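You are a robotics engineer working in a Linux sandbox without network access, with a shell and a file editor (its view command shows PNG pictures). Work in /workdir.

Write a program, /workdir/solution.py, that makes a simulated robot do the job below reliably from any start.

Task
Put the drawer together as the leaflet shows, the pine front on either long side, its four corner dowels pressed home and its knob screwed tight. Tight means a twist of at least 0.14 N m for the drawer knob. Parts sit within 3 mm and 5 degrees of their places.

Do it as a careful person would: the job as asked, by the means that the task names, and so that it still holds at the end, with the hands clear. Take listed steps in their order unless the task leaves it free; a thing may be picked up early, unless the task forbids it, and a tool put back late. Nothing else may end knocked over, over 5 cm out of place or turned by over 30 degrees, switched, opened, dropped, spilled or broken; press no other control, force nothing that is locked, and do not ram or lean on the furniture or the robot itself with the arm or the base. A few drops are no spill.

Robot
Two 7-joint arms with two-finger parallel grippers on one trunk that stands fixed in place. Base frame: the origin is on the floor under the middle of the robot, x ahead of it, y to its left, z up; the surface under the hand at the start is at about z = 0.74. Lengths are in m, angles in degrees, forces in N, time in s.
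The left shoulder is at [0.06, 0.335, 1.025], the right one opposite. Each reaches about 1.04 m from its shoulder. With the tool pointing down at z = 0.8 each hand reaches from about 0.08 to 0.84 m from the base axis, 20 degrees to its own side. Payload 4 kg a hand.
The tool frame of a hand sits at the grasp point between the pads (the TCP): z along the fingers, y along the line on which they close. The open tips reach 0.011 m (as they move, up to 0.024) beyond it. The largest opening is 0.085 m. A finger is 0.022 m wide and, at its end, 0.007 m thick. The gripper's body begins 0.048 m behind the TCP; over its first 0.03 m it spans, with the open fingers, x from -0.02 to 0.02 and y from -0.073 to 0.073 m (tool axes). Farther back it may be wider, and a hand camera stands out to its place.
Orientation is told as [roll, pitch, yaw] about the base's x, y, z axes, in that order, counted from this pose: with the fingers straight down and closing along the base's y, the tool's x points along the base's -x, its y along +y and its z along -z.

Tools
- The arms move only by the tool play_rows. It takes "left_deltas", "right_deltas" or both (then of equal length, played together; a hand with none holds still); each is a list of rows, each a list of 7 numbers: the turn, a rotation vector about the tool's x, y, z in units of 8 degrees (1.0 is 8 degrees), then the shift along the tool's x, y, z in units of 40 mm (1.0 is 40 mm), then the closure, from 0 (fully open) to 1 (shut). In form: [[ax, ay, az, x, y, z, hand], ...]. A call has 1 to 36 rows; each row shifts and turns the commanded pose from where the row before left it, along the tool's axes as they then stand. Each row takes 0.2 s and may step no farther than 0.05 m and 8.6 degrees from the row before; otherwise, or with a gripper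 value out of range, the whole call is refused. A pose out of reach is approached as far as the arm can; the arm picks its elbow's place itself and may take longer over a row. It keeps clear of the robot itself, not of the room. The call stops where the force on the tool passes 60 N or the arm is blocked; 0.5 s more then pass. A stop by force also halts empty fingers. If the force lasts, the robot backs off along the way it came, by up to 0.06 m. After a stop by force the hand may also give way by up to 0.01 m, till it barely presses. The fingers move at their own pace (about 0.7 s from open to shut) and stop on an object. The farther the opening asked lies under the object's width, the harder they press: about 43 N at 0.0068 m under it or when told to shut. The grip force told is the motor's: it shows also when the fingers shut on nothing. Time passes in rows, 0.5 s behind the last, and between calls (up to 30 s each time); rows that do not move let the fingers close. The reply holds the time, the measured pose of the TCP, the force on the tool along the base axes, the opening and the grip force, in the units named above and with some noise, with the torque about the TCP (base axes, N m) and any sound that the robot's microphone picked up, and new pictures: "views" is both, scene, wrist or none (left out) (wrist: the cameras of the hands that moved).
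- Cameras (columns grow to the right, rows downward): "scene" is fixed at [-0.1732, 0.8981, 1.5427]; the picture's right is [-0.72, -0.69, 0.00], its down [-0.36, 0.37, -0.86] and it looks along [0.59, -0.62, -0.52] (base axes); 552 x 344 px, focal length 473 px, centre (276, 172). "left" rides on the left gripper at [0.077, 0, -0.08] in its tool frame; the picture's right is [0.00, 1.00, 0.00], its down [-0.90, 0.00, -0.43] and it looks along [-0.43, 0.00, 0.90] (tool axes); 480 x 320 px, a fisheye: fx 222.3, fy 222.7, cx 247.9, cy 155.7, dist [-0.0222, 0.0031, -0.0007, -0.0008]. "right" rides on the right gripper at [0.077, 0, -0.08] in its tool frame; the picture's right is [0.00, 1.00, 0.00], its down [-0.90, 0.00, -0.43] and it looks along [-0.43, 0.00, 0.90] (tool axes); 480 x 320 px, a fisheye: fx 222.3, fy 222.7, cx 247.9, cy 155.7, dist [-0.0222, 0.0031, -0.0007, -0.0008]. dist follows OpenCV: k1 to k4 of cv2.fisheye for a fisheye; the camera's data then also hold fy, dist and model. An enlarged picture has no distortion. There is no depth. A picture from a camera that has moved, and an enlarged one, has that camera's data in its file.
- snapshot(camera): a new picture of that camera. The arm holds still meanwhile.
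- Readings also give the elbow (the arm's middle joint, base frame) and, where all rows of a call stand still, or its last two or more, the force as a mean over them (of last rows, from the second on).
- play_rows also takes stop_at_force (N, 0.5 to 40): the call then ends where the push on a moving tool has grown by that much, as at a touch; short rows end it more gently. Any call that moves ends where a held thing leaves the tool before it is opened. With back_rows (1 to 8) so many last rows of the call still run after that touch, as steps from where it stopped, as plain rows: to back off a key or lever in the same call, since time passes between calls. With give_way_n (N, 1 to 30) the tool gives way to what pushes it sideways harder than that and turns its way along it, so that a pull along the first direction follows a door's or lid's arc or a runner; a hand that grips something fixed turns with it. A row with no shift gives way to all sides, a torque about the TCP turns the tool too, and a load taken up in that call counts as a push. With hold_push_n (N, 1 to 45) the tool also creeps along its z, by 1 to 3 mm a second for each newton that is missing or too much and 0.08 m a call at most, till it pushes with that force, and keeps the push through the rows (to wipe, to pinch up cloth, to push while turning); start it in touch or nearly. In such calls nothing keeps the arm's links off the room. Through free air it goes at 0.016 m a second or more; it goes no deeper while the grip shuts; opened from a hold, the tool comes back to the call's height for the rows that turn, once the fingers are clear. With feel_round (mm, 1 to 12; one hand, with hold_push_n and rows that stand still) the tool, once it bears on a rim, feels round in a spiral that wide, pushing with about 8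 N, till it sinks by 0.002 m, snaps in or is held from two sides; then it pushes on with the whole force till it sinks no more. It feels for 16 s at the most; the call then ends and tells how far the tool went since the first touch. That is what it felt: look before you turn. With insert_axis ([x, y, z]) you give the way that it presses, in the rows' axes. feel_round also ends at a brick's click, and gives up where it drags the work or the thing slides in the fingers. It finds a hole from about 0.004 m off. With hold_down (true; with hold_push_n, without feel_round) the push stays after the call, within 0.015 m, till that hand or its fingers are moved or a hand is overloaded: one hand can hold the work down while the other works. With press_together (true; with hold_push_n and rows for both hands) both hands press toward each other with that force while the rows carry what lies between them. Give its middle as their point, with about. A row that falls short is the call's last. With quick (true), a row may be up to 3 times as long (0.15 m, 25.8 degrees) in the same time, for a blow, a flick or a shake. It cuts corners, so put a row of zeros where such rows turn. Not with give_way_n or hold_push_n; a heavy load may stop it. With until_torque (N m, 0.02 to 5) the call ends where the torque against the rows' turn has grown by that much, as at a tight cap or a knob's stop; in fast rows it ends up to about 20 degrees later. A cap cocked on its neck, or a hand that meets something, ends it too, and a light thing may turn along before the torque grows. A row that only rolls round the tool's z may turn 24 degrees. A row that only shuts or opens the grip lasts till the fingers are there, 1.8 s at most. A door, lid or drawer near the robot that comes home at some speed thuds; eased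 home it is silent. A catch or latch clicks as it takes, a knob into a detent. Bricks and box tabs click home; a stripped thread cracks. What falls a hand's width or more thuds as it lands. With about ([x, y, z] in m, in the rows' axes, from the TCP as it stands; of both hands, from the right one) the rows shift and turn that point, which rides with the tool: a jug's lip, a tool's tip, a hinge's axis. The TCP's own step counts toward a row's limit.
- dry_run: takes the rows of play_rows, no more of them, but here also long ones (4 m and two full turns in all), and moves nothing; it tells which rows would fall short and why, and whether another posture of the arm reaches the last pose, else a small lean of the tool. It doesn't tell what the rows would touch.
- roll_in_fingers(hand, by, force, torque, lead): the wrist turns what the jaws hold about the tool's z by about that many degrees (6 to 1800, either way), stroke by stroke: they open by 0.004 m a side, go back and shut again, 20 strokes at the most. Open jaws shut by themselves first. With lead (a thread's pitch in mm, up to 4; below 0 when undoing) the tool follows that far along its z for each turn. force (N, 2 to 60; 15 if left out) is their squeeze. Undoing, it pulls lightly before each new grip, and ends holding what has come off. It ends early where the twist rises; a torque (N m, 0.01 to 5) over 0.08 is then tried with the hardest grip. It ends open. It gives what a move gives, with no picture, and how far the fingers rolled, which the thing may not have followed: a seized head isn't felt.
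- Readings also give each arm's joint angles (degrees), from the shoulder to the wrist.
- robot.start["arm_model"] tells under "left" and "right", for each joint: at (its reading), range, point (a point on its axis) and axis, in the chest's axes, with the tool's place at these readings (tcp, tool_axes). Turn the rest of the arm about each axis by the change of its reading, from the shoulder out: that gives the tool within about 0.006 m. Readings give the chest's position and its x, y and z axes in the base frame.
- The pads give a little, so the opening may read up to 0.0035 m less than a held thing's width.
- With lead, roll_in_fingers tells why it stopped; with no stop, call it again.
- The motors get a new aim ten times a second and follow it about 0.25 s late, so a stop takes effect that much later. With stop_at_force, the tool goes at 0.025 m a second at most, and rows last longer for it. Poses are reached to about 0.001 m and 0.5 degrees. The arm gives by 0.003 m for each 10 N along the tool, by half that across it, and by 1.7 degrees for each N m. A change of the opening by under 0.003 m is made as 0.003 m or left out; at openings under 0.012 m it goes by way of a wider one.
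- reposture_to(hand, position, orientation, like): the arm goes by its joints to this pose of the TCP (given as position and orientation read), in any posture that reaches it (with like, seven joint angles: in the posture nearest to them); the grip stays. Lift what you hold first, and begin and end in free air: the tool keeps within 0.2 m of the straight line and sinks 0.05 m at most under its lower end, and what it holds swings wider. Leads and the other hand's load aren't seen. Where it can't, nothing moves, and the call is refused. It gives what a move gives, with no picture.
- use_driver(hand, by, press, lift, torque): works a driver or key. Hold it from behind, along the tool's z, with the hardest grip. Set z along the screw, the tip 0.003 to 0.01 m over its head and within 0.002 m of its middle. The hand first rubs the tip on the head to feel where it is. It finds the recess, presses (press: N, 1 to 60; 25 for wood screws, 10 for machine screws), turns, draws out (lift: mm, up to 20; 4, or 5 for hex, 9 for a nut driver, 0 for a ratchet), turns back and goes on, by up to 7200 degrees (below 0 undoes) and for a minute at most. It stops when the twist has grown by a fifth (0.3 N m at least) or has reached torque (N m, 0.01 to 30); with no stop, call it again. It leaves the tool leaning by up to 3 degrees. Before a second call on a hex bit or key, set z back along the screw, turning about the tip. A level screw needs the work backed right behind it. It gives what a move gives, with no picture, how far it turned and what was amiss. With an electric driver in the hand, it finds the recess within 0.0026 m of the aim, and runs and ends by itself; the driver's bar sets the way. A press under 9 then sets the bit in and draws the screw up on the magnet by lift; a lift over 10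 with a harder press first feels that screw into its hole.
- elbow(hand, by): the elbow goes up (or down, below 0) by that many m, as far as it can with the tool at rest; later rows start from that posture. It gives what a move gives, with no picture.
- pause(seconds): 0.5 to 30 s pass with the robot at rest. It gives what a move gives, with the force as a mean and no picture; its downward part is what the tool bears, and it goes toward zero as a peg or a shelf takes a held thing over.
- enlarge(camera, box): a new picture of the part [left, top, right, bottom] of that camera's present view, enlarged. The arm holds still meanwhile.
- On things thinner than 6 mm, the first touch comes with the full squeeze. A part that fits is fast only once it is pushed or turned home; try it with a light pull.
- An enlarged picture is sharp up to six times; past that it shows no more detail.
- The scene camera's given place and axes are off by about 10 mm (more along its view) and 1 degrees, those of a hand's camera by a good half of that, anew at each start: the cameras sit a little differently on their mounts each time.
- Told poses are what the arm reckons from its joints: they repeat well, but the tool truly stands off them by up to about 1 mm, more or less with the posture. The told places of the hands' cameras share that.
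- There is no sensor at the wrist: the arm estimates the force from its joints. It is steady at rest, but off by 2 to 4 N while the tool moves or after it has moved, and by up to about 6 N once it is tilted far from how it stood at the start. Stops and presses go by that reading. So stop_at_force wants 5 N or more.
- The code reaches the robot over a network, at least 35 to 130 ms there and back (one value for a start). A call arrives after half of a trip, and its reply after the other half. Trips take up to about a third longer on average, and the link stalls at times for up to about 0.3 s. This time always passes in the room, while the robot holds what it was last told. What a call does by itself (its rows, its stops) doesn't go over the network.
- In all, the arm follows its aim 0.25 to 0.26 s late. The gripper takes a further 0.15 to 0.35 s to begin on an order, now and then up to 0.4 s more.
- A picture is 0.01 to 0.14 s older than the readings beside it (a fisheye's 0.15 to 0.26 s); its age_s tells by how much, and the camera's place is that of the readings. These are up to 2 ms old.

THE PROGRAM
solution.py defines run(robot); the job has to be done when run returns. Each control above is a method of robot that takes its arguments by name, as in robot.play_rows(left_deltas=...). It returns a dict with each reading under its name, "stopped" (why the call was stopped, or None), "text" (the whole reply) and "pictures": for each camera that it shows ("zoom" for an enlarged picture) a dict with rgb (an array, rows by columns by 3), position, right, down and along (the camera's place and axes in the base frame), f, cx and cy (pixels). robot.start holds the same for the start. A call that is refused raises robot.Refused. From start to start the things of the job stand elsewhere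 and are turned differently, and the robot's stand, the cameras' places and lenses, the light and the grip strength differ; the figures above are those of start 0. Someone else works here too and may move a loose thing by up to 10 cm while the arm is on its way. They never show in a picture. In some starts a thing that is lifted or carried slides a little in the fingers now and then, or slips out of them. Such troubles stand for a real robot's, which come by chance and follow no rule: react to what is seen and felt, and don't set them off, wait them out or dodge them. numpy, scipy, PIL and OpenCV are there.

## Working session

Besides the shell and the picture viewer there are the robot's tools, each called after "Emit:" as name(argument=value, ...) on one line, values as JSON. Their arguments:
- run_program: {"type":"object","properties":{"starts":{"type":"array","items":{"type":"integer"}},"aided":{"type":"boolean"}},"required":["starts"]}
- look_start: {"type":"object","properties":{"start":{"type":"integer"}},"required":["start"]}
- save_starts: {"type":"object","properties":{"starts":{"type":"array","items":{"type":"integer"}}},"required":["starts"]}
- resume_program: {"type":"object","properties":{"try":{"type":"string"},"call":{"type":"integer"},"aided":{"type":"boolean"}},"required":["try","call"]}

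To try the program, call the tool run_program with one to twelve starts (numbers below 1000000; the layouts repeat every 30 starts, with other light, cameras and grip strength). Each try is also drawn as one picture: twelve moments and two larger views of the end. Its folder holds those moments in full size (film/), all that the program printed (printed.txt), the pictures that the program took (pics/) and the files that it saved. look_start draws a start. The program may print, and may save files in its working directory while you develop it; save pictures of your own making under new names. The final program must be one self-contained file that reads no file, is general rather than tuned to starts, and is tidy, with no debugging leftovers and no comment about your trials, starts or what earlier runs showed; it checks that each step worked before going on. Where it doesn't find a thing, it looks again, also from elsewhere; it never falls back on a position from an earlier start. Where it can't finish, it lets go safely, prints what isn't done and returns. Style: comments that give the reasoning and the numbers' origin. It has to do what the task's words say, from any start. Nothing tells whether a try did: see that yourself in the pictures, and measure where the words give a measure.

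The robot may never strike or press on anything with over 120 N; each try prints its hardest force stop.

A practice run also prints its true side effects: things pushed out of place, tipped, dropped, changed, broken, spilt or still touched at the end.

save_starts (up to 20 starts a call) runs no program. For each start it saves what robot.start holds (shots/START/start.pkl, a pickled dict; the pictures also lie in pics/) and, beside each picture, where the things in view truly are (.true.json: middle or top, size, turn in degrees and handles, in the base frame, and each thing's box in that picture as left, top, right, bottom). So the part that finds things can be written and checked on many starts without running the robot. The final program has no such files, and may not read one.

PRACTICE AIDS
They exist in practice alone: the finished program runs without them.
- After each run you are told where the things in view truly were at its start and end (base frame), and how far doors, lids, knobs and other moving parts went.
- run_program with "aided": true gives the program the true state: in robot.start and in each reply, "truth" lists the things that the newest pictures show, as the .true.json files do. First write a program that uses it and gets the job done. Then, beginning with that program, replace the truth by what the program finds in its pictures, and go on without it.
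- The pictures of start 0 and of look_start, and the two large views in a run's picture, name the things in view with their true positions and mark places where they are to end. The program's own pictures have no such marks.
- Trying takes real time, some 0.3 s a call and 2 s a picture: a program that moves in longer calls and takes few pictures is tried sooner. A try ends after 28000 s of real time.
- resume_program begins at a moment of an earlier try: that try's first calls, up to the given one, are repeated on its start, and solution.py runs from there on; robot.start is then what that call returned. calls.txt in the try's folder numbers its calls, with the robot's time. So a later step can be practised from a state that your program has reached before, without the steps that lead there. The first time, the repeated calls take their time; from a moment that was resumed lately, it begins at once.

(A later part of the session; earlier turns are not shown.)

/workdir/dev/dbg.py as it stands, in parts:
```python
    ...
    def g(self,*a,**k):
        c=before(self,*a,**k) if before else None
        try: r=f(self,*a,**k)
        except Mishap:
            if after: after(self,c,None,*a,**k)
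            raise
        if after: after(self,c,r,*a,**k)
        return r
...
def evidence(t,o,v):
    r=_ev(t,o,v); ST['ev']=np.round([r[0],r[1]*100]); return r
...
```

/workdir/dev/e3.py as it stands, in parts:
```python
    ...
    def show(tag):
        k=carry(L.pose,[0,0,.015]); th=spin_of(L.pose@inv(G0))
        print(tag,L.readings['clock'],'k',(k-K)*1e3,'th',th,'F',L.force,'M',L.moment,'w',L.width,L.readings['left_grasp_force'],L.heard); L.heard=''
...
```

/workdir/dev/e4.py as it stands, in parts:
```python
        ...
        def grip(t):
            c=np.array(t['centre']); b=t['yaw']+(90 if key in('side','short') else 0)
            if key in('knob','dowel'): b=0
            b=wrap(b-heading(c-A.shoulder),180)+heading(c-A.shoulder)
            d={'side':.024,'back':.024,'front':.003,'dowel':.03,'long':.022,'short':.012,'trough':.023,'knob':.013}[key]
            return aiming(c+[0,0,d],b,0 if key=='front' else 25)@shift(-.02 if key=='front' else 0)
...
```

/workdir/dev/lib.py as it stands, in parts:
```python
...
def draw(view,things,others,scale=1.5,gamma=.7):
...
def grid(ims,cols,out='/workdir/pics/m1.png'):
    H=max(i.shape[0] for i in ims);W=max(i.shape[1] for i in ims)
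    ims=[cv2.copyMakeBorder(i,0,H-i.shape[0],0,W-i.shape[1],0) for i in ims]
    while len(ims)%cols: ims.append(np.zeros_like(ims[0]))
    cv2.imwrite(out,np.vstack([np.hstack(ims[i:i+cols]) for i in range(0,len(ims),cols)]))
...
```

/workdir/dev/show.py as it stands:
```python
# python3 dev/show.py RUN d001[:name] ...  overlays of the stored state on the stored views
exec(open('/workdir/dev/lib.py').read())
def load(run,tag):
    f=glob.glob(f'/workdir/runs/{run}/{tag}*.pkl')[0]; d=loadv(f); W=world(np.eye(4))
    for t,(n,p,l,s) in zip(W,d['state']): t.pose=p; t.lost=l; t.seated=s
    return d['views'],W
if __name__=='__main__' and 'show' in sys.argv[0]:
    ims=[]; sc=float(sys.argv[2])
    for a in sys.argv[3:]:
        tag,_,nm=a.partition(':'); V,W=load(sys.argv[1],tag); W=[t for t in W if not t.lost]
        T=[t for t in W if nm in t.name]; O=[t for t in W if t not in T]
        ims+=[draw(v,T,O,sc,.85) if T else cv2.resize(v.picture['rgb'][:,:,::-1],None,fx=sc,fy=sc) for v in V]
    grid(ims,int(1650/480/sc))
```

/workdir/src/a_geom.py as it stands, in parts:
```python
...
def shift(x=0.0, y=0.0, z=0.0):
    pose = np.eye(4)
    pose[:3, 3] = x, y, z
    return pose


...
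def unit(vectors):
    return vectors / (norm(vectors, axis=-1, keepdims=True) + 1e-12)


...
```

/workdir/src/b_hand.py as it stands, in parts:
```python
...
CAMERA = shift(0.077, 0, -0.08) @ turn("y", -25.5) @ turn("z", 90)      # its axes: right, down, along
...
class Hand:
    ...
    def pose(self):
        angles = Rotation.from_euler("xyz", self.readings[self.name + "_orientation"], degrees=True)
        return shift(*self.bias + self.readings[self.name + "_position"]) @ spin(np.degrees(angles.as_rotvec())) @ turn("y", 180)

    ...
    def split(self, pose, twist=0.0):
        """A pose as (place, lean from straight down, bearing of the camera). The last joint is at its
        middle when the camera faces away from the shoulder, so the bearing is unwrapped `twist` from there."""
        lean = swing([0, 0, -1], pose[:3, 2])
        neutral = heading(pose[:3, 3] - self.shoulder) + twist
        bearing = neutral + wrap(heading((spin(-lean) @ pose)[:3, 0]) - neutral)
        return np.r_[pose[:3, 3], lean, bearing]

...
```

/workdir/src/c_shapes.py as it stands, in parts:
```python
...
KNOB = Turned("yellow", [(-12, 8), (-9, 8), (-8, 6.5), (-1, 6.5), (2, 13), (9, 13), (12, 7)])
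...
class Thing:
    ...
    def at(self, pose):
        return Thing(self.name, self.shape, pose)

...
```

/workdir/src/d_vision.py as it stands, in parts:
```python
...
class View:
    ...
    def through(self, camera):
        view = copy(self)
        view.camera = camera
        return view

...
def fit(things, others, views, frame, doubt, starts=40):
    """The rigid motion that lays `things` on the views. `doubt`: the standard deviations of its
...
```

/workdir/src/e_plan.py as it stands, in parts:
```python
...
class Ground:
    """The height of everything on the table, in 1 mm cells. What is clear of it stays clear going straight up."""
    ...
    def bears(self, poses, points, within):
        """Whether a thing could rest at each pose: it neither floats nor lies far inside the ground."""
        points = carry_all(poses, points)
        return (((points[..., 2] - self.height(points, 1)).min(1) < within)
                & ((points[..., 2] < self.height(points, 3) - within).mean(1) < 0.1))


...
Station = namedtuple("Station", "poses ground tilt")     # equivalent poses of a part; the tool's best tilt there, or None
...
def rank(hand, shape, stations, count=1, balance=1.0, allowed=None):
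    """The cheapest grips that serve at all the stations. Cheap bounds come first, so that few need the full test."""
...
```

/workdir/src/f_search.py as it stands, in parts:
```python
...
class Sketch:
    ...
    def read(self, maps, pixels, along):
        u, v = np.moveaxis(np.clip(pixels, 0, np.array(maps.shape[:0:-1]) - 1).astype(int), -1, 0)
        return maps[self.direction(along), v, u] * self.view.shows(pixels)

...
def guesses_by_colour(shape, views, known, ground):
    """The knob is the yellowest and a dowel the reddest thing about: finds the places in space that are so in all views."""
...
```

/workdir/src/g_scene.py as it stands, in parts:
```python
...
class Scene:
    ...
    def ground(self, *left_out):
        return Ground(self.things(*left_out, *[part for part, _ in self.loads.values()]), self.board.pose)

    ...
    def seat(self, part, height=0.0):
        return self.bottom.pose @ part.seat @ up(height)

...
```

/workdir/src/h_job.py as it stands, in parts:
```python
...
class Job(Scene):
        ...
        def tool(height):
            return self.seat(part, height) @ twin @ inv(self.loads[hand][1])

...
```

```bash
cd /workdir; for s in 1 6; do echo == $s; grep -n "INSTALL\|RECOVER\|UNWIND\|END\|pressed" runs/032_start$s/log.txt | cut -c1-110 | awk -F: '{$1="";print}' | head -50; done
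```

```text
== 1
 [64 171s 131r] INSTALL right side [749.  327.5 782.4] x[100   0   0] z[  0   0 100]
 [93 226s 202r] INSTALL left side [748.8 375.4 782.3] x[-100    0    0] z[  0   0 100]
 [114 254s 234r] INSTALL back [ 670.4 -179.8  782.5] x[100   0   0] z[  0   0 100]
 [137 297s 283r] INSTALL front [ 670.6 -249.9  773.4] x[100   0   0] z[  0 100  -1]
 [177 366s 369r] INSTALL dowel 1 [714.2 234.3 780.8] x[100   0   0] z[  0   0 100]
 [213 427s 457r]   pressed heard  snap  846.6 -0,0,-1 837.5 1,-0,-0 837.1 1,0,7 836.9 -1,3,16 836.7 -1,2,22 
 [213 427s 457r] INSTALL dowel 2 [764.3 234.4 780.9] x[100   0   0] z[  0   0 100]
 [249 481s 535r]   pressed heard  snap  846.0 2,-0,0 837.6 1,0,1 837.0 0,0,8 837.0 -0,1,14 836.7 -0,1,20 836
 [249 481s 535r] RECOVER dowel 2 Mishap('the left hand was stopped  left hand out of reach, approached as fa
 [261 509s 559r] INSTALL dowel 2 [678.9 -49.  793.6] x[100   0   0] z[  0   0 100]
 [275 536s 603r]   pressed   845.0 1,1,-2 837.3 1,0,-0 837.1 1,0,5 836.8 0,0,12 836.6 0,-0,19 836.5 -0,-1,2
 [277 536s 604r] INSTALL dowel 3 [764.2 272.5 780.9] x[100   0   0] z[  0   0 100]
 [310 590s 682r]   pressed heard  snap  846.3 2,-1,2 837.6 -1,-0,2 837.2 -0,-1,8 837.1 -1,-1,16 836.8 -1,0,
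 [310 590s 682r] INSTALL dowel 4 [714.1 272.3 780.6] x[100   0   0] z[  0   0 100]
 [321 609s 698r]   UNWIND right [464.   39.8 868.1] lean[ 59.1 -10.4] b80 [ 0.1 -0.7  0.2  0.2  0.1  0.1] [
 [351 653s 761r]   pressed heard  snap  846.7 0,-1,2 837.5 0,-2,2 837.1 -0,-2,10 836.9 -3,-0,21 836.6 -4,-0
 [351 653s 761r] INSTALL long divider 1 [670.3 -99.8 780.3] x[100   0   0] z[  0   1 100]
 [353 661s 768r]   UNWIND right [661.5 -99.4 856.4] lean[ -0.2 -30.1] b0 [-0.2 -0.6 -0.   0.3 -0.1 -0. ] [ 
 [379 715s 823r] INSTALL long divider 2 [ 670.5 -137.9  780.4] x[100   0   0] z[  0   1 100]
 [405 758s 882r] INSTALL short divider 1 [584.  260.9 780.3] x[100   0   0] z[  0   0 100]
 [430 803s 933r] INSTALL short divider 2 [584.  298.9 780.4] x[100   0   0] z[  0   0 100]
 [452 834s 980r] INSTALL short divider 3 [583.8 337.  780.3] x[100   0   0] z[  0   0 100]
 [477 870s 1033r] INSTALL short divider 4 [583.8 375.  780.2] x[100   0   0] z[  0  -1 100]
 [500 902s 1074r] INSTALL trough [756.9  38.4 764.3] x[  3 100   0] z[  0   0 100]
 [537 965s 1143r] INSTALL knob [588.3 228.9 766.9] x[100   0   0] z[  0  -1 100]
 [550 990s 1164r] RECOVER knob Mishap('the knob had to be laid down for another grip')
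 [559 1006s 1182r] INSTALL knob [421.8 148.3 752. ] x[ 87   0 -49] z[49 -5 87]
 [562 1023s 1191r] RECOVER knob Mishap('the knob has moved')
 [572 1043s 1210r] INSTALL knob [424.4 149.6 754.2] x[ 45 -79 -41] z[ 15 -39  91]
 [575 1058s 1218r] RECOVER knob Mishap('the knob has moved')
 [588 1091s 1243r] END
== 6
 [20 48s 33r]   UNWIND right [ 360. -420. 1000.] lean[-0.  0.] b0 [-0.5  1.3  0.8 -0.2  0.  -0.3] [ -80.   17
 [53 128s 91r]   UNWIND left [ 360.  420. 1000.] lean[-0.  0.] b-0 [-1.1  0.6 -0.2  0.1 -0.2  0.2] [  48.   
 [75 200s 140r] INSTALL right side [748.9 277.  782.4] x[100   0   0] z[  0   0 100]
 [95 231s 177r] INSTALL left side [748.8 325.  782.3] x[-100    0    0] z[  0   0 100]
 [115 257s 208r] INSTALL back [ 670.7 -230.4  782.5] x[100   0   0] z[  0   0 100]
 [142 302s 265r] INSTALL front [ 670.9 -300.3  773.6] x[100   0   0] z[  0 100  -2]
 [185 376s 354r] INSTALL dowel 1 [714.2 183.8 780.6] x[100   0   0] z[  0   0 100]
 [217 430s 429r]   pressed heard  snap  846.8 0,-2,1 838.2 -0,0,3 837.8 -1,1,10 837.2 -2,3,16 836.4 -3,3,22 
 [217 430s 429r] INSTALL dowel 2 [764.4 184.  781. ] x[100   0   0] z[  0   0 100]
 [246 470s 474r]   UNWIND left [679.3 -99.6 846.9] lean[-0.  0.] b-35 [-2.1  2.2 25.  -4.2 -4.3 -1.8] [ 34. 
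 [248 472s 475r]   UNWIND left [679.3 -99.6 846.9] lean[-0.  0.] b-35 [-4.   3.6 42.5 -4.3 -4.6 -1.8] [ 34.
 [250 476s 478r]   pressed heard  snap  871.9 -0,-1,1 890.5 -1,-1,1 889.4 -1,0,0 908.6 -0,0,1 904.4 -0,-0,1
 [250 476s 478r] RECOVER dowel 2 Mishap('the left arm cannot get there')
 [260 501s 499r] INSTALL dowel 2 [679.2 -99.1 793.1] x[100   0   0] z[  0   0 100]
 [272 524s 535r]   pressed heard  snap  846.2 2,-0,2 838.0 1,-2,1 837.7 0,-3,8 837.4 -2,-1,14 837.1 -2,-2,2
 [272 524s 535r] INSTALL dowel 3 [764.2 222.  781.1] x[100   0   0] z[  0   0 100]
 [303 576s 622r]   pressed heard  snap  846.3 0,0,0 838.2 -1,0,2 837.7 -1,-1,10 837.4 0,0,16 837.4 -1,-0,23
 [303 576s 622r] INSTALL dowel 4 [714.1 221.8 780.5] x[100   0   0] z[  0   0 100]
 [335 627s 683r]   pressed heard  snap  846.8 -0,1,1 838.2 1,-0,4 837.8 -1,-0,12 836.3 -1,0,20 863.2 0,-2,0
 [335 627s 683r] INSTALL long divider 1 [ 670.3 -150.2  780.4] x[100   0   0] z[  0   0 100]
 [361 675s 737r] INSTALL long divider 2 [ 670.5 -188.3  780.5] x[100   0   0] z[  0   0 100]
 [387 720s 789r] INSTALL short divider 1 [584.1 210.4 780.4] x[100   0   0] z[  0   0 100]
 [418 782s 907r] INSTALL short divider 2 [584.  248.4 780.4] x[100   0   0] z[  0   0 100]
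 [443 816s 954r] INSTALL short divider 3 [583.9 286.4 780.3] x[100   0   0] z[  0   0 100]
 [471 854s 1004r] INSTALL short divider 4 [583.8 324.4 780.2] x[100   0   0] z[  0   0 100]
 [494 886s 1053r] INSTALL trough [795.9  40.2 764.2] x[ -5 100   0] z[  0   0 100]
 [533 952s 1122r] INSTALL knob [544.3 169.2 767.1] x[100   0   0] z[  0   0 100]
 [533 952s 1122r] RECOVER knob Mishap('there is no room to grip the knob')
 [544 976s 1138r] INSTALL knob [544.2 169.7 767. ] x[100   0   0] z[  0   0 100]
 [544 976s 1138r] RECOVER knob Mishap('there is no room to grip the knob')
 [553 993s 1153r] INSTALL knob [544.2 169.7 767.1] x[100   0   0] z[  0   0 100]
 [553 993s 1153r] RECOVER knob Mishap('there is no room to grip the knob')
 [562 1010s 1166r] INSTALL knob [544.1 169.7 767. ] x[100   0   0] z[  0   0 100]
 [562 1010s 1166r] RECOVER knob Mishap('there is no room to grip the knob')
 [571 1027s 1179r] INSTALL knob [544.2 169.7 767. ] x[100   0   0] z[  0   0 100]
 [571 1027s 1179r] RECOVER knob Mishap('there is no room to grip the knob')
 [580 1044s 1191r] INSTALL knob [544.2 169.7 767. ] x[100   0   0] z[  0   0 100]
 [580 1044s 1191r] RECOVER knob Mishap('there is no room to grip the knob')
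 [590 1063s 1205r] INSTALL knob [544.2 169.7 767. ] x[100   0   0] z[  0   0 100]
 [590 1063s 1205r] RECOVER knob Mishap('there is no room to grip the knob')
 [599 1080s 1218r] INSTALL knob [544.2 169.7 767. ] x[100   0   0] z[  0   0 100]
 [599 1080s 1218r] RECOVER knob Mishap('there is no room to grip the knob')
 [608 1097s 1230r] INSTALL knob [544.1 169.7 767. ] x[100   0   0] z[  0   0 100]
 [608 1097s 1230r] RECOVER knob Mishap('there is no room to grip the knob')
 [617 1114s 1243r] INSTALL knob [544.1 169.7 767. ] x[100   0   0] z[  0   0 100]
 [617 1114s 1243r] RECOVER knob Mishap('there is no room to grip the knob')
 [629 1139s 1260r] END
```

View /workdir/runs/032_start1/film.png

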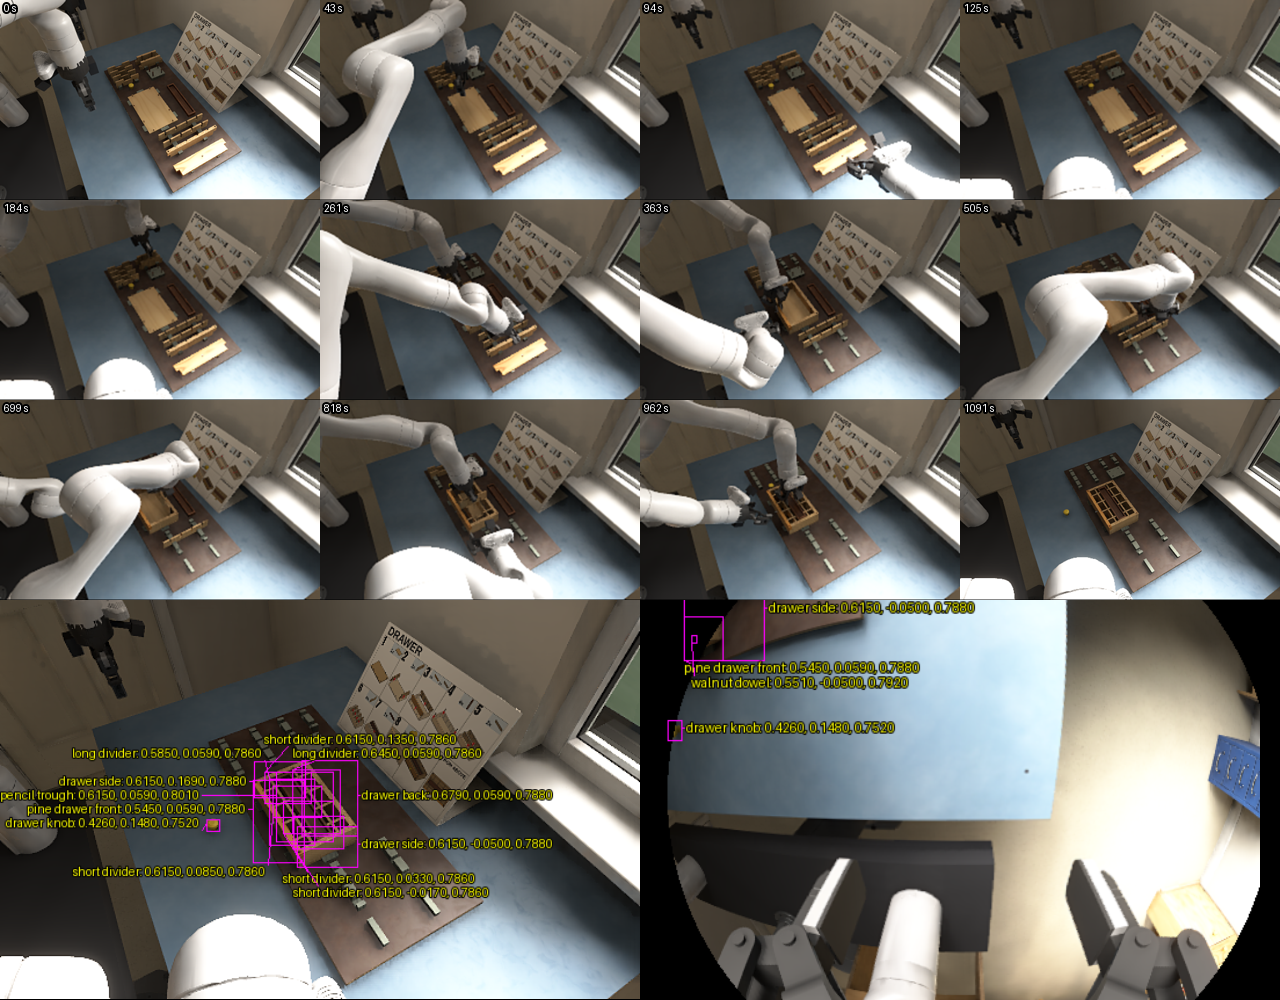

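```bash
cd /workdir && sed -n '/INSTALL dowel 2/,/INSTALL dowel 3/p' runs/032_start1/log.txt | cut -c1-330 | head -40; grep UNWIND runs/032_start*/log.txt | cut -c1-230; sed -n '/INSTALL trough/,$p' runs/032_start1/log.txt | cut -c1-220
```

```text
[213 427s 457r] INSTALL dowel 2 [764.3 234.4 780.9] x[100   0   0] z[  0   0 100]
[213 427s 458r]  pick cost 1.1 w6 [7. 7.] grip [-6.9  0.  28. ] x[87  0 50] z[ 50   0 -87] | left [757.3 234.3 808.9] lean[  0.2 -30. ] b0 left [675.5 -42.8 839.3] lean[-25.9 -15.1] b-60
[215 431s 461r]   confirm dowel 2  [-0.3 -0.6 -0.4  0.   0.   0. ] [ 9. 80.] 
[221 440s 466r]   grasp 6.1 [-0.8 -0.7  1.6]
[224 448s 474r]   watch right [ 564.6 -152.1  868.1] lean[ 52. -30.] b60
[226 448s 475r]   sight [ 0.4 -0.1 -0.4 -0.2 -1.2 -0.1] [17. 66.] rel seat [ 0.4 -0.8 56.9] d021_sight
[232 453s 482r]   sight [ 0.5  0.1 -0.5 -0.2  0.6 -0.1] [17. 66.] rel seat [ 0.4  0.1 46.3] d022_sight
[237 462s 496r]   let go [-0.1  0.5 18.8] [ 0.  -0.5  1.6]
[241 465s 504r]   inspect 1.3 [-0.1 -0.2  1.3  0.2  0.   0. ] [8.81, 0.75] d023_inspect
[243 472s 512r]    stop left stopped in row 11 (left hand): the force on the tool changed by as much as  F [0.8 0.1 1. ] w 0.0
[248 479s 531r]     heard: snap
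[249 481s 535r]     left hand SHORT: row 6 (row 6: joint 4 at its end (1 is at the shoulder); short by 0.01 m and 1.0 degrees) [ 31.  78.   0.   2.  -0. 100.   0.]
[249 481s 535r]   pressed heard: snap  846.0:2,-0,0 837.6:1,0,1 837.0:0,0,8 837.0:-0,1,14 836.7:-0,1,20 836.5:-0,2,25 835.4:-0,3,31 853.3:2,-2,0 [ 31.  78.   0.   2.  -0. 100.   0.]
[249 481s 535r] RECOVER dowel 2 Mishap('the left hand was stopped: left hand out of reach, approached as far as the arm can: row 6 (row 6: joint 4 at its end (1 is at the shoulder); short by 0.01 m and 1.0 degrees)')
[250 482s 536r]     left hand SHORT: row 2 (row 2: joint 4 at its end (1 is at the shoulder); short by 0.02 m and 0.0 degrees) [ 31.  77.   2.   2.  -2. 101.   0.]
[251 484s 537r]  survey [678.9 -49.  764.3]
[256 501s 550r]     right hand SHORT: row 1 [ 32.  47.  23.  71. -18.  65. -28.]
[256 501s 550r]     elbow right [ 49.  59.  66.  72. -53.  80.  -7.] [ 32.  47.  23.  71. -18.  65. -28.] [ 0.4 -0.9  0.3  0.  -0.  -0. ]
[261 509s 559r] INSTALL dowel 2 [678.9 -49.  793.6] x[100   0   0] z[  0   0 100]
[263 519s 565r]   watch left [583.3 116.9 872.6] lean[-52. -30.] b-60
[265 519s 567r]   inspect 0.1 [ 0.  -0.1  0.1  0.1  0.  -0. ] [7.02, 0.81] d024_inspect
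[267 524s 573r]    stop right stopped in row 9 (right hand): the force on the tool changed by as much as  F [ 1.1  0.3 -0.5] w 0.0
[274 534s 600r]    stop right stopped in row 3 (right hand): the arm was blocked (hand on something outsi F [ 0.  -0.1  0.4] w 0.0
[275 536s 603r]   pressed   845.0:1,1,-2 837.3:1,0,-0 837.1:1,0,5 836.8:0,0,12 836.6:0,-0,19 836.5:-0,-1,25 836.4:0,-1,31 836.3:0,-1,38 837.0:0,-0,0 860.8:1,-0,1 [ 28.  62.  12.  38. -10.  81.   4.]
[277 536s 604r]   inspect 0.2 [-0.   0.2  0.2 -0.1 -0.1  0. ] [6.48, 0.85] d025_inspect
[277 536s 604r] INSTALL dowel 3 [764.2 272.5 780.9] x[100   0   0] z[  0   0 100]
runs/032_start1/log.txt:[321 609s 698r]   UNWIND right [464.   39.8 868.1] lean[ 59.1 -10.4] b80 [ 0.1 -0.7  0.2  0.2  0.1  0.1] [   1.   47.  -21.  120. -107.   41.  170.] 0.8
runs/032_start1/log.txt:[353 661s 768r]   UNWIND right [661.5 -99.4 856.4] lean[ -0.2 -30.1] b0 [-0.2 -0.6 -0.   0.3 -0.1 -0. ] [  54.   48.   46.   94.  133.  -26. -169.] 0.1
runs/032_start6/log.txt:[20 48s 33r]   UNWIND right [ 360. -420. 1000.] lean[-0.  0.] b0 [-0.5  1.3  0.8 -0.2  0.  -0.3] [ -80.   17.  -78.  110. -162.  -68.  175.] 0.0
runs/032_start6/log.txt:[53 128s 91r]   UNWIND left [ 360.  420. 1000.] lean[-0.  0.] b-0 [-1.1  0.6 -0.2  0.1 -0.2  0.2] [  48.    6.   72.  113.  174.  -65. -154.] 0.0
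runs/032_start6/log.txt:[246 470s 474r]   UNWIND left [679.3 -99.6 846.9] lean[-0.  0.] b-35 [-2.1  2.2 25.  -4.2 -4.3 -1.8] [ 34.  77.   8.   2. -10.  95.   3.] 29.5
runs/032_start6/log.txt:[248 472s 475r]   UNWIND left [679.3 -99.6 846.9] lean[-0.  0.] b-35 [-4.   3.6 42.5 -4.3 -4.6 -1.8] [ 34.  76.  12.   2. -13.  97.   3.] 29.5
[500 902s 1074r] INSTALL trough [756.9  38.4 764.3] x[  3 100   0] z[  0   0 100]
[500 902s 1075r]  pick cost 5.6 w37 [7.] grip [-106.6    0.    16.1] x[71  0 71] z[ 71   0 -71] | right [753.4 -68.1 780.3] lean[45.  -1.6] b88
[502 907s 1078r]   confirm trough  [-0.3 -0.6 -0.7  0.5  0.  -0. ] [96. 92.] 
[505 912s 1084r]   grasp 36.8 [ 1.7  0.9 -0.7]
[506 914s 1086r]  handover cost 1.6 grip [-0.   0.  27.1] x[100   0   0] z[   0    0 -100] | right [396.7 -26.6 880.6] lean[20.8 -3.1] b68 left [430.7  69.2 846.5] lean[-21.2  13.2] b70 | left [614.7  60.  834.4] lean[-0
[512 927s 1100r]   sight [-2.2  0.4  2.2  0.2 -2.1  0.4] [178.  70.] rel seat [-191.9   -2.8   17.4] d052_sight
[515 928s 1103r]   sight [ 0.2 -0.  -0.   0.  -0.1  0. ] [180.  67.] rel seat [-191.7   -2.7   17.4] d053_sight
[518 934s 1108r]   grasp 36.8 [3.3 0.1 0. ]
[523 952s 1126r]   watch right [467.5  20.8 889.4] lean[ 15.4 -42.3] b20
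[525 952s 1128r]   sight [-0.5  0.1 -0.2 -0.6 -0.3 -0.1] [138.  72.] rel seat [-0.2  0.6 31.2] d054_sight
[525 952s 1128r]   flips [30.5 15.4 15.4 30.5]
[528 954s 1131r]   sight [ 0.1 -0.1  0.1  0.  -0.1  0. ] [133.  83.] rel seat [-0.   0.2 20.5] d055_sight
[533 962s 1139r]   let go [ 0.3 -0.2  4. ] [2.  0.1 1. ]
[537 965s 1143r]   inspect -0.2 [ 0.3 -0.3 -0.3 -0.1  0.5 -0. ] [160.49, 0.9] d056_inspect
[537 965s 1143r] INSTALL knob [588.3 228.9 766.9] x[100   0   0] z[  0  -1 100]
[537 965s 1143r]  pick cost 0.6 w26 [4.5 7. ] grip [-0.   0.  20.5] x[100   0   0] z[   0    0 -100] | left [588.3 228.8 787.4] lean[0.3 0. ] b-0 left [424.4 149.4 775.8] lean[ 0. -0.] b0
[539 970s 1147r]   confirm knob  [-0.4 -0.2 -1.5 -0.3 -0.1 -0. ] [19. 87.] 
[544 977s 1152r]   grasp 25.3 [-0.1  0.3  0.6]
[545 978s 1154r]  set down left [424.4 149.4 775.8] lean[ 0. -0.] b0
[548 987s 1162r]   let go [-108.2   88.2  -38. ] [0.6 0.3 2.6]
[550 990s 1164r] RECOVER knob Mishap('the knob had to be laid down for another grip')
[551 992s 1165r]  survey [424.5 148.  764.3]
[559 1006s 1176r]   register [ 1.7 -0.6 -2.5  0.1 -0.3 -0.1] [-1.4 -0.3  2.7 -0.3  0.2 -0.2] [-0.1  0.1  0.5 -0.   0.1  0.1] [ 0.7  0.6 -0.2 -0.2  0.1 -0.1]
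[559 1006s 1182r]   seek knob ('[421.8 148.3 752. ] x[ 87   0 -49] z[49 -5 87]', [57.76, 0.6]) d057_seek
[559 1006s 1182r] INSTALL knob [421.8 148.3 752. ] x[ 87   0 -49] z[49 -5 87]
[559 1006s 1182r]  pick cost 4.0 w26 [7. 7.] grip [-11.5   0.   15.1] x[-64   0 -77] z[ 77   0 -64] | right [419.2 147.6 770.8] lean[  1.9 -20.8] b178 right [512.8  59.7 799.7] lean[  0.1 -40. ] b0
[562 1023s 1191r]   confirm knob LOST [ 0.  0.  0. -0. -0.  0.] [35. 17.] d058_confirm
[562 1023s 1191r] RECOVER knob Mishap('the knob has moved')
[563 1024s 1192r]  survey [421.8 148.3 764.3]
[572 1043s 1204r]   register [-0.1 -0.4 -0.8 -0.1 -0.2  0. ] [-1.1 -0.5  2.5 -0.3  0.2 -0.2] [-0.   0.3  1.  -0.1  0.1  0.1] [ 0.6  0.7 -0.3 -0.2  0.1 -0.1]
[572 1043s 1210r]   seek knob ('[424.4 149.6 754.2] x[ 45 -79 -41] z[ 15 -39  91]', [62.99, 0.66]) d059_seek
[572 1043s 1210r] INSTALL knob [424.4 149.6 754.2] x[ 45 -79 -41] z[ 15 -39  91]
[572 1043s 1210r]  pick cost 4.2 w26 [7. 7.] grip [-7.5  0.  18.5] x[-87   0 -50] z[ 50   0 -87] | right [423.8 148.3 774.1] lean[-3.2 -5.5] b118 right [509.4  59.7 795.8] lean[  0.2 -60. ] b0
[575 1058s 1218r]   confirm knob LOST [ 0.  0.  0. -0. -0. -0.] [30. 23.] d060_confirm
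[575 1058s 1218r] RECOVER knob Mishap('the knob has moved')
[576 1060s 1219r]  survey [424.4 149.6 764.3]
[585 1078s 1231r]   register [-0.2 -0.4 -0.9 -0.1 -0.2  0. ] [-1.1 -0.3  2.5 -0.3  0.2 -0.2] [-0.   0.5  0.9 -0.1  0.1  0.1] [ 0.7  0.9 -0.1 -0.2  0.1 -0.1]
[585 1078s 1237r]   seek knob ('[424.3 149.7 754.3] x[ 45 -78 -44] z[ 18 -40  90]', [61.33, 0.69]) d061_seek
[588 1091s 1243r] END
```

```bash
cd /workdir && ls runs/032_start6/*.pkl | tail -3; cat > dev/t20.py <<'EOF'
exec(open('/workdir/dev/show.py').read().split("if __name__")[0])
class R: pass
def job(run,tag,n):
    r=R(); r.start=pickle.load(open(f'/workdir/shots/{n}/start.pkl','rb')); J=Job(r)
    d=pickle.load(open(sorted(glob.glob(f'/workdir/runs/{run}/{tag}*.pkl'))[-1],'rb'))
    for t,(n,p,l,s) in zip([J.board,J.racks,J.bottom]+J.parts,d['state']): t.pose=p; t.lost=l; t.seated=s
    return J
if 't20' in sys.argv[0]:
  for run,n in(('032_start1',1),('032_start6',6)):
    J=job(run,'d*inspect',n); k=J.parts[-1]; g=J.ground(k); print(k.pose[:3,3])
    here=Station([k.pose],g,None); there=Station([J.seat(k,k.release)@t for t in KNOB.twins],g,50)
    for h in J.hands:
        for nm,st in(('here',[here]),('there',[there]),('both',[here,there])):
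            c=rank(h,KNOB,st,3); print(h.name,nm,[(round(x.cost,1),np.round(x.grip[:3,2],1).tolist(),np.round(x.grip[:3,0],1).tolist()) for x in c])
EOF
python3 dev/t20.py
```

```text
runs/032_start6/d050_sight.pkl
runs/032_start6/d051_sight.pkl
runs/032_start6/d052_inspect.pkl
[0.59 0.23 0.77]
left here [(np.float64(0.6), [0.0, 0.0, -1.0], [1.0, 0.0, 0.0]), (np.float64(0.6), [0.2, 0.0, -1.0], [1.0, 0.0, 0.2])]
left there [(np.float64(0.6), [0.8, 0.0, -0.6], [-0.6, 0.0, -0.8]), (np.float64(1.0), [0.6, 0.0, -0.8], [-0.8, 0.0, -0.6]), (np.float64(1.1), [0.9, 0.0, -0.5], [-0.5, 0.0, -0.9])]
left both []
right here []
right there [(np.float64(0.8), [0.8, 0.0, -0.6], [-0.6, 0.0, -0.8]), (np.float64(1.1), [0.6, 0.0, -0.8], [-0.8, 0.0, -0.6]), (np.float64(1.3), [0.9, 0.0, -0.5], [-0.5, 0.0, -0.9])]
right both []
[0.54 0.17 0.77]
left here []
left there [(np.float64(0.6), [0.8, 0.0, -0.6], [-0.6, 0.0, -0.8]), (np.float64(1.0), [0.6, 0.0, -0.8], [-0.8, 0.0, -0.6]), (np.float64(1.1), [0.9, 0.0, -0.5], [-0.5, 0.0, -0.9])]
left both []
right here []
right there [(np.float64(0.7), [0.8, 0.0, -0.6], [-0.6, 0.0, -0.8]), (np.float64(1.0), [0.6, 0.0, -0.8], [-0.8, 0.0, -0.6]), (np.float64(1.2), [0.9, 0.0, -0.5], [-0.5, 0.0, -0.9])]
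right both []
```

```bash
cd /workdir && python3 dev/show.py 032_start1 0.85 d057:knob d058:knob d060:x && cat dev/e4.py | head -60
```

```text
def run(robot):
    last=dict(robot.start); L=Hand(robot,last,'left'); R=Hand(robot,last,'right')
    things={}
    def see(A,cam=None):
        rep=A.call('snapshot',camera=cam or A.name); return rep.get('truth',[])
    def park(A): A.travel(aiming([.36,.42*A.side,1.0],0),width=.085)
    tr=list(robot.start['truth']); 
    park(L); park(R)
    L.travel(aiming([.55,.2,1.05],0,10)); tr+=see(L); park(L)
    R.travel(aiming([.55,-.2,1.05],0,10)); tr+=see(R); park(R)
    P={}
    for t in tr: P[(t['name'],tuple(t['centre']))]=t
    P=list(P.values()); l=max([t['centre'] for t in P if 'long' in t['name']],key=lambda c:c[1]); B=[l[0],l[1]+.16]
    if not any('dowel' in t['name'] for t in P): P+=[dict(name='walnut dowel',centre=[B[0]+a,B[1]+b,.7805],yaw=0,tilt=0,size=[.006,.006,.043]) for a in (.045,.095) for b in (.174,.212)]
    def near(ts,name,c):
        ts=[t for t in ts if t['name']==name]
        return min(ts,key=lambda t:norm(np.array(t['centre'])-c)) if ts else None
    cur=None; n=0
    for key in ('side','back','front','dowel','long','short','trough','knob'):
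      for t in [t for t in P if key in t['name']]:
        n+=1; c=np.array(t['centre']); A=L if c[1]>B[1] else R
        if cur is not None and cur is not A: park(cur)
        cur=A
        def grip(t):
            c=np.array(t['centre']); b=t['yaw']+(90 if key in('side','short') else 0)
            if key in('knob','dowel'): b=0
            b=wrap(b-heading(c-A.shoulder),180)+heading(c-A.shoulder)
            d={'side':.024,'back':.024,'front':.003,'dowel':.03,'long':.022,'short':.012,'trough':.023,'knob':.013}[key]
            return aiming(c+[0,0,d],b,0 if key=='front' else 25)@shift(-.02 if key=='front' else 0)
        w={'front':.066,'trough':.055,'knob':.04,'side':.028,'back':.028}.get(key,.022)
        G=grip(t)
        if norm(carry(G,[0,0,-.31])-A.shoulder)>.72: print(n,key,'far'); continue
        A.travel(up(.06)@G,.92,width=w)
        for k in range(2):
            u=near(see(A),t['name'],c)
            if u is None: pass
            elif norm(np.array(u['centre'])-c)>.005:
                print(n,key,'MOVED',k,A.readings['clock'],t['centre'],t['yaw'],'->',u['centre'],u['yaw'],u['tilt']); pic(A,f'mv{n}'); t=u; c=np.array(t['centre']); G=grip(t); A.travel(up(.06)@G,.88)
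            else: t=u; c=np.array(t['centre']); G=grip(t); break
        s=A.go(G,step=.01,stop_at_force=12)
        if s: print(n,key,'down stop',A.miss(G)[0]*1e3)
        A.jaws(0); t0=A.readings['clock']; w0=A.width; H=inv(A.pose)@shift(*c)
        if w0<.002: print(n,key,'MISSED',near(see(A),t['name'],c)); pic(A,f'ms{n}'); A.jaws(w); A.withdraw(.1); continue
        D=up(.07)@G; D[:2,3]=B[0]-.07,B[1]; bad=False
        for j,goal in enumerate((up(.10)@G,D,D,up(.10)@G,up(.05)@G)):
            s=A.go(goal,rest=15 if j==2 else 0,step=.02)
            if s or j in(1,4):
                e=(A.pose@H)[:3,3]; u=near(see(A),t['name'],e)
                off=None if u is None else (inv(A.pose)[:3,:3]@(np.array(u['centre'])-e))*1e3
                if s or (off is not None and abs(off).max()>2) or (u and abs(u['tilt']-t['tilt'])>1):
                    print(n,key,'SLIP leg',j,'dt',round(A.readings['clock']-t0,1),'tcp',A.pose[:3,3],'off',off,u and (u['centre'],u['yaw'],u['tilt']),'w',A.width,s,A.heard); A.heard=''; pic(A,f'sl{n}_{j}')
                    if off is not None: H=inv(A.pose)@shift(*u['centre'])
                if s: bad=True; break
        if not bad:
            G2=shift(*c-carry(G@H,[0,0,0]))@G
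            A.settle(up(.025)@G2); s=A.go(G2,step=.004,stop_at_force=8)
        A.jaws(w); A.withdraw(.08)
    print('done',n)
```

View /workdir/pics/m1.png

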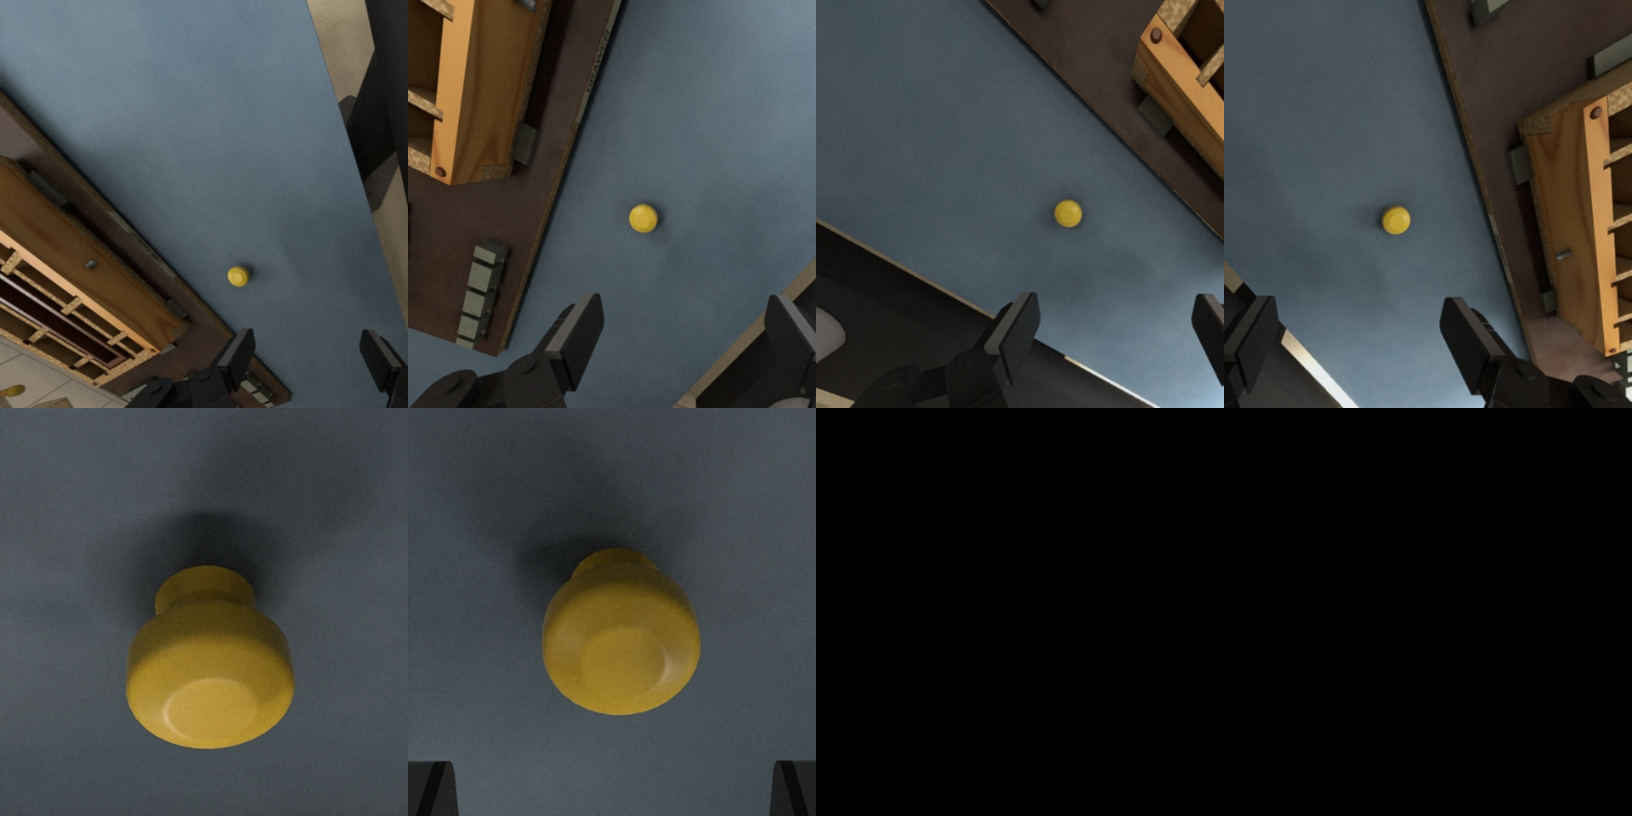

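```bash
cd /workdir && cat > dev/t21.py <<'EOF'
exec(open('/workdir/dev/show.py').read().split("if __name__")[0])
V,W=load('032_start1','d057'); k=W[-1]; O=W[:-1]; g=Ground(O,W[0].pose)
print([np.round(np.degrees(np.arcsin(unit(v.eye-[.426,.148,.752])[2]))) for v in V],[round(v.picture['f']) for v in V])
G=guesses_by_colour(KNOB,V,O,g); print(len(G))
for P in [shift(.426,.148,.752)]+G[:4]+G[14:16]:
    for d in ([3,3,3,10,10,.01],[3,3,3,2,2,.01]):
        Q=fit([k.at(P)],O,V,P,d,20)@P; e,s=evidence([k.at(Q)],O,V)
        print(P[:3,3]*1e3,P[:3,2],'->',Q[:3,3]*1e3,Q[:3,2],round(e),round(s,2),g.bears(Q[None],KNOB.points,.004),[round(evidence([k.at(Q)],O,[v])[1],2) for v in V])
EOF
python3 dev/t21.py
```

```text
[np.float64(63.0), np.float64(72.0), np.float64(73.0), np.float64(71.0)] [167, 258, 243, 259]
104
[426. 148. 752.] [0. 0. 1.] -> [424.36 148.23 750.46] [-0.05 -0.04  1.  ] 57 0.58 [ True] [np.float64(0.18), np.float64(0.91), np.float64(0.91), np.float64(0.25)]
[426. 148. 752.] [0. 0. 1.] -> [424.08 148.07 750.33] [-0. -0.  1.] 57 0.59 [ True] [np.float64(0.2), np.float64(0.91), np.float64(0.9), np.float64(0.25)]
[426.6  146.93 752.26] [0. 0. 1.] -> [424.83 148.11 750.99] [-0.13 -0.03  0.99] 57 0.59 [ True] [np.float64(0.19), np.float64(0.91), np.float64(0.91), np.float64(0.25)]
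[426.6  146.93 752.26] [0. 0. 1.] -> [424.1  148.06 750.39] [-0. -0.  1.] 57 0.59 [ True] [np.float64(0.2), np.float64(0.91), np.float64(0.9), np.float64(0.25)]
[426.6  146.93 752.26] [ 0.  0. -1.] -> [424.69 147.94 760.19] [-0.12  0.06 -0.99] 59 0.62 [False] [np.float64(0.31), np.float64(0.88), np.float64(0.89), np.float64(0.33)]
[426.6  146.93 752.26] [ 0.  0. -1.] -> [424.23 148.13 760.71] [-0.03  0.01 -1.  ] 59 0.61 [False] [np.float64(0.28), np.float64(0.9), np.float64(0.91), np.float64(0.27)]
[424.72 146.93 751.88] [0.94 0.   0.34] -> [424.07 147.96 752.73] [0.98 0.05 0.19] 60 0.33 [ True] [np.float64(0.5), np.float64(0.37), np.float64(0.34), np.float64(0.14)]
[424.72 146.93 751.88] [0.94 0.   0.34] -> [422.17 148.16 755.67] [ 0.94 -0.01  0.35] 72 0.38 [ True] [np.float64(0.41), np.float64(0.39), np.float64(0.45), np.float64(0.26)]
[424.97 145.99 751.88] [0.81 0.47 0.34] -> [424.74 147.13 757.21] [0.77 0.61 0.2 ] 94 0.27 [False] [np.float64(0.39), np.float64(0.2), np.float64(0.34), np.float64(0.29)]
[424.97 145.99 751.88] [0.81 0.47 0.34] -> [425.11 147.78 755.15] [0.81 0.48 0.34] 73 0.36 [ True] [np.float64(0.41), np.float64(0.41), np.float64(0.3), np.float64(0.31)]
[425.45 146.93 754.68] [0.57 0.   0.82] -> [421.82 147.47 753.21] [0.57 0.12 0.81] 61 0.56 [ True] [np.float64(0.35), np.float64(0.6), np.float64(0.87), np.float64(0.4)]
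[425.45 146.93 754.68] [0.57 0.   0.82] -> [421.63 148.14 752.54] [ 0.56 -0.01  0.83] 59 0.58 [ True] [np.float64(0.32), np.float64(0.73), np.float64(0.89), np.float64(0.36)]
[424.72 146.93 755.55] [ 0.94  0.   -0.34] -> [424.34 149.14 756.63] [ 0.93 -0.12 -0.35] 78 0.37 [ True] [np.float64(0.63), np.float64(0.32), np.float64(0.33), np.float64(0.31)]
[424.72 146.93 755.55] [ 0.94  0.   -0.34] -> [424.42 148.53 756.99] [ 0.94  0.   -0.34] 80 0.37 [ True] [np.float64(0.63), np.float64(0.28), np.float64(0.34), np.float64(0.32)]
```

```bash
cd /workdir && cat > dev/t22.py <<'EOF'
exec(open('/workdir/dev/show.py').read().split("if __name__")[0])
def raw(v,mounts):
    p=v.picture; u,_,w=np.linalg.svd(np.c_[p['right'],p['down'],p['along']]); C=v.tool@CAMERA; C[:3,:3]=u@w
    return v.through(v.tool@mounts[v.name]@inv(v.tool)@C)
def rawviews(run,tag):
    V,W=load(run,tag); d=pickle.load(open(glob.glob(f'/workdir/runs/{run}/{tag}*.pkl')[0],'rb')); M=dict(left=d['hands'][0][0],right=d['hands'][1][0])
    return [raw(v,M) for v in V],V,W
if 't22' in sys.argv[0]:
  for tag in('d057','d059'):
    R,V,W=rawviews('032_start1',tag); k=W[-1]; O=W[:-1]; P=shift(.4255,.1485,.752)
    A=[t for t in O if isinstance(t.shape,Blocks)]; B=[t for t in O if t not in A]
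    for nm,vs in(('raw',R),('reg',V),('tight',[v.through(inv(fit(A,B,[v],v.camera,[.4,.4,.4,.07,.07,.07],20))@v.camera) for v in R]),('noboard',[v.through(inv(fit(A[2:],B+A[:2],[v],v.camera,[1.2,1.2,1.2,.2,.2,.2],20))@v.camera) for v in R])):
        Q=fit([k.at(P)],O,vs,P,[3,3,3,2,2,.01],20)@P
        print(nm,Q[:3,3]*1e3,[round(float(evidence([k.at(Q)],O,[v])[1]),2) for v in vs],[round(float(evidence(A,B,[v])[1]),2) for v in vs],[v.name[0] for v in vs])
  grid([draw(v,W[:-1],[],1.7) for v in R],2)
EOF
python3 dev/t22.py
```

```text
raw [425.71 148.32 751.77] [0.58, 0.89, 0.82, 0.67] [0.63, 0.53, 0.64, 0.51] ['l', 'l', 'l', 'l']
reg [424.08 148.08 750.33] [0.2, 0.91, 0.9, 0.25] [0.69, 0.63, 0.65, 0.54] ['l', 'l', 'l', 'l']
tight [425.44 148.03 752.31] [0.56, 0.88, 0.86, 0.64] [0.67, 0.59, 0.65, 0.54] ['l', 'l', 'l', 'l']
noboard [425.84 148.62 752.26] [0.64, 0.86, 0.88, 0.63] [0.67, 0.45, 0.62, 0.54] ['l', 'l', 'l', 'l']
raw [425.55 148.28 751.85] [0.73, 0.79, 0.8, 0.65] [0.62, 0.53, 0.62, 0.52] ['r', 'l', 'l', 'l']
reg [424.81 147.87 752.21] [0.65, 0.67, 0.91, 0.42] [0.67, 0.63, 0.66, 0.53] ['r', 'l', 'l', 'l']
tight [425.34 147.98 752.06] [0.72, 0.86, 0.86, 0.65] [0.67, 0.6, 0.65, 0.53] ['r', 'l', 'l', 'l']
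noboard [425.77 148.53 751.94] [0.72, 0.81, 0.88, 0.64] [0.66, 0.46, 0.6, 0.53] ['r', 'l', 'l', 'l']
```

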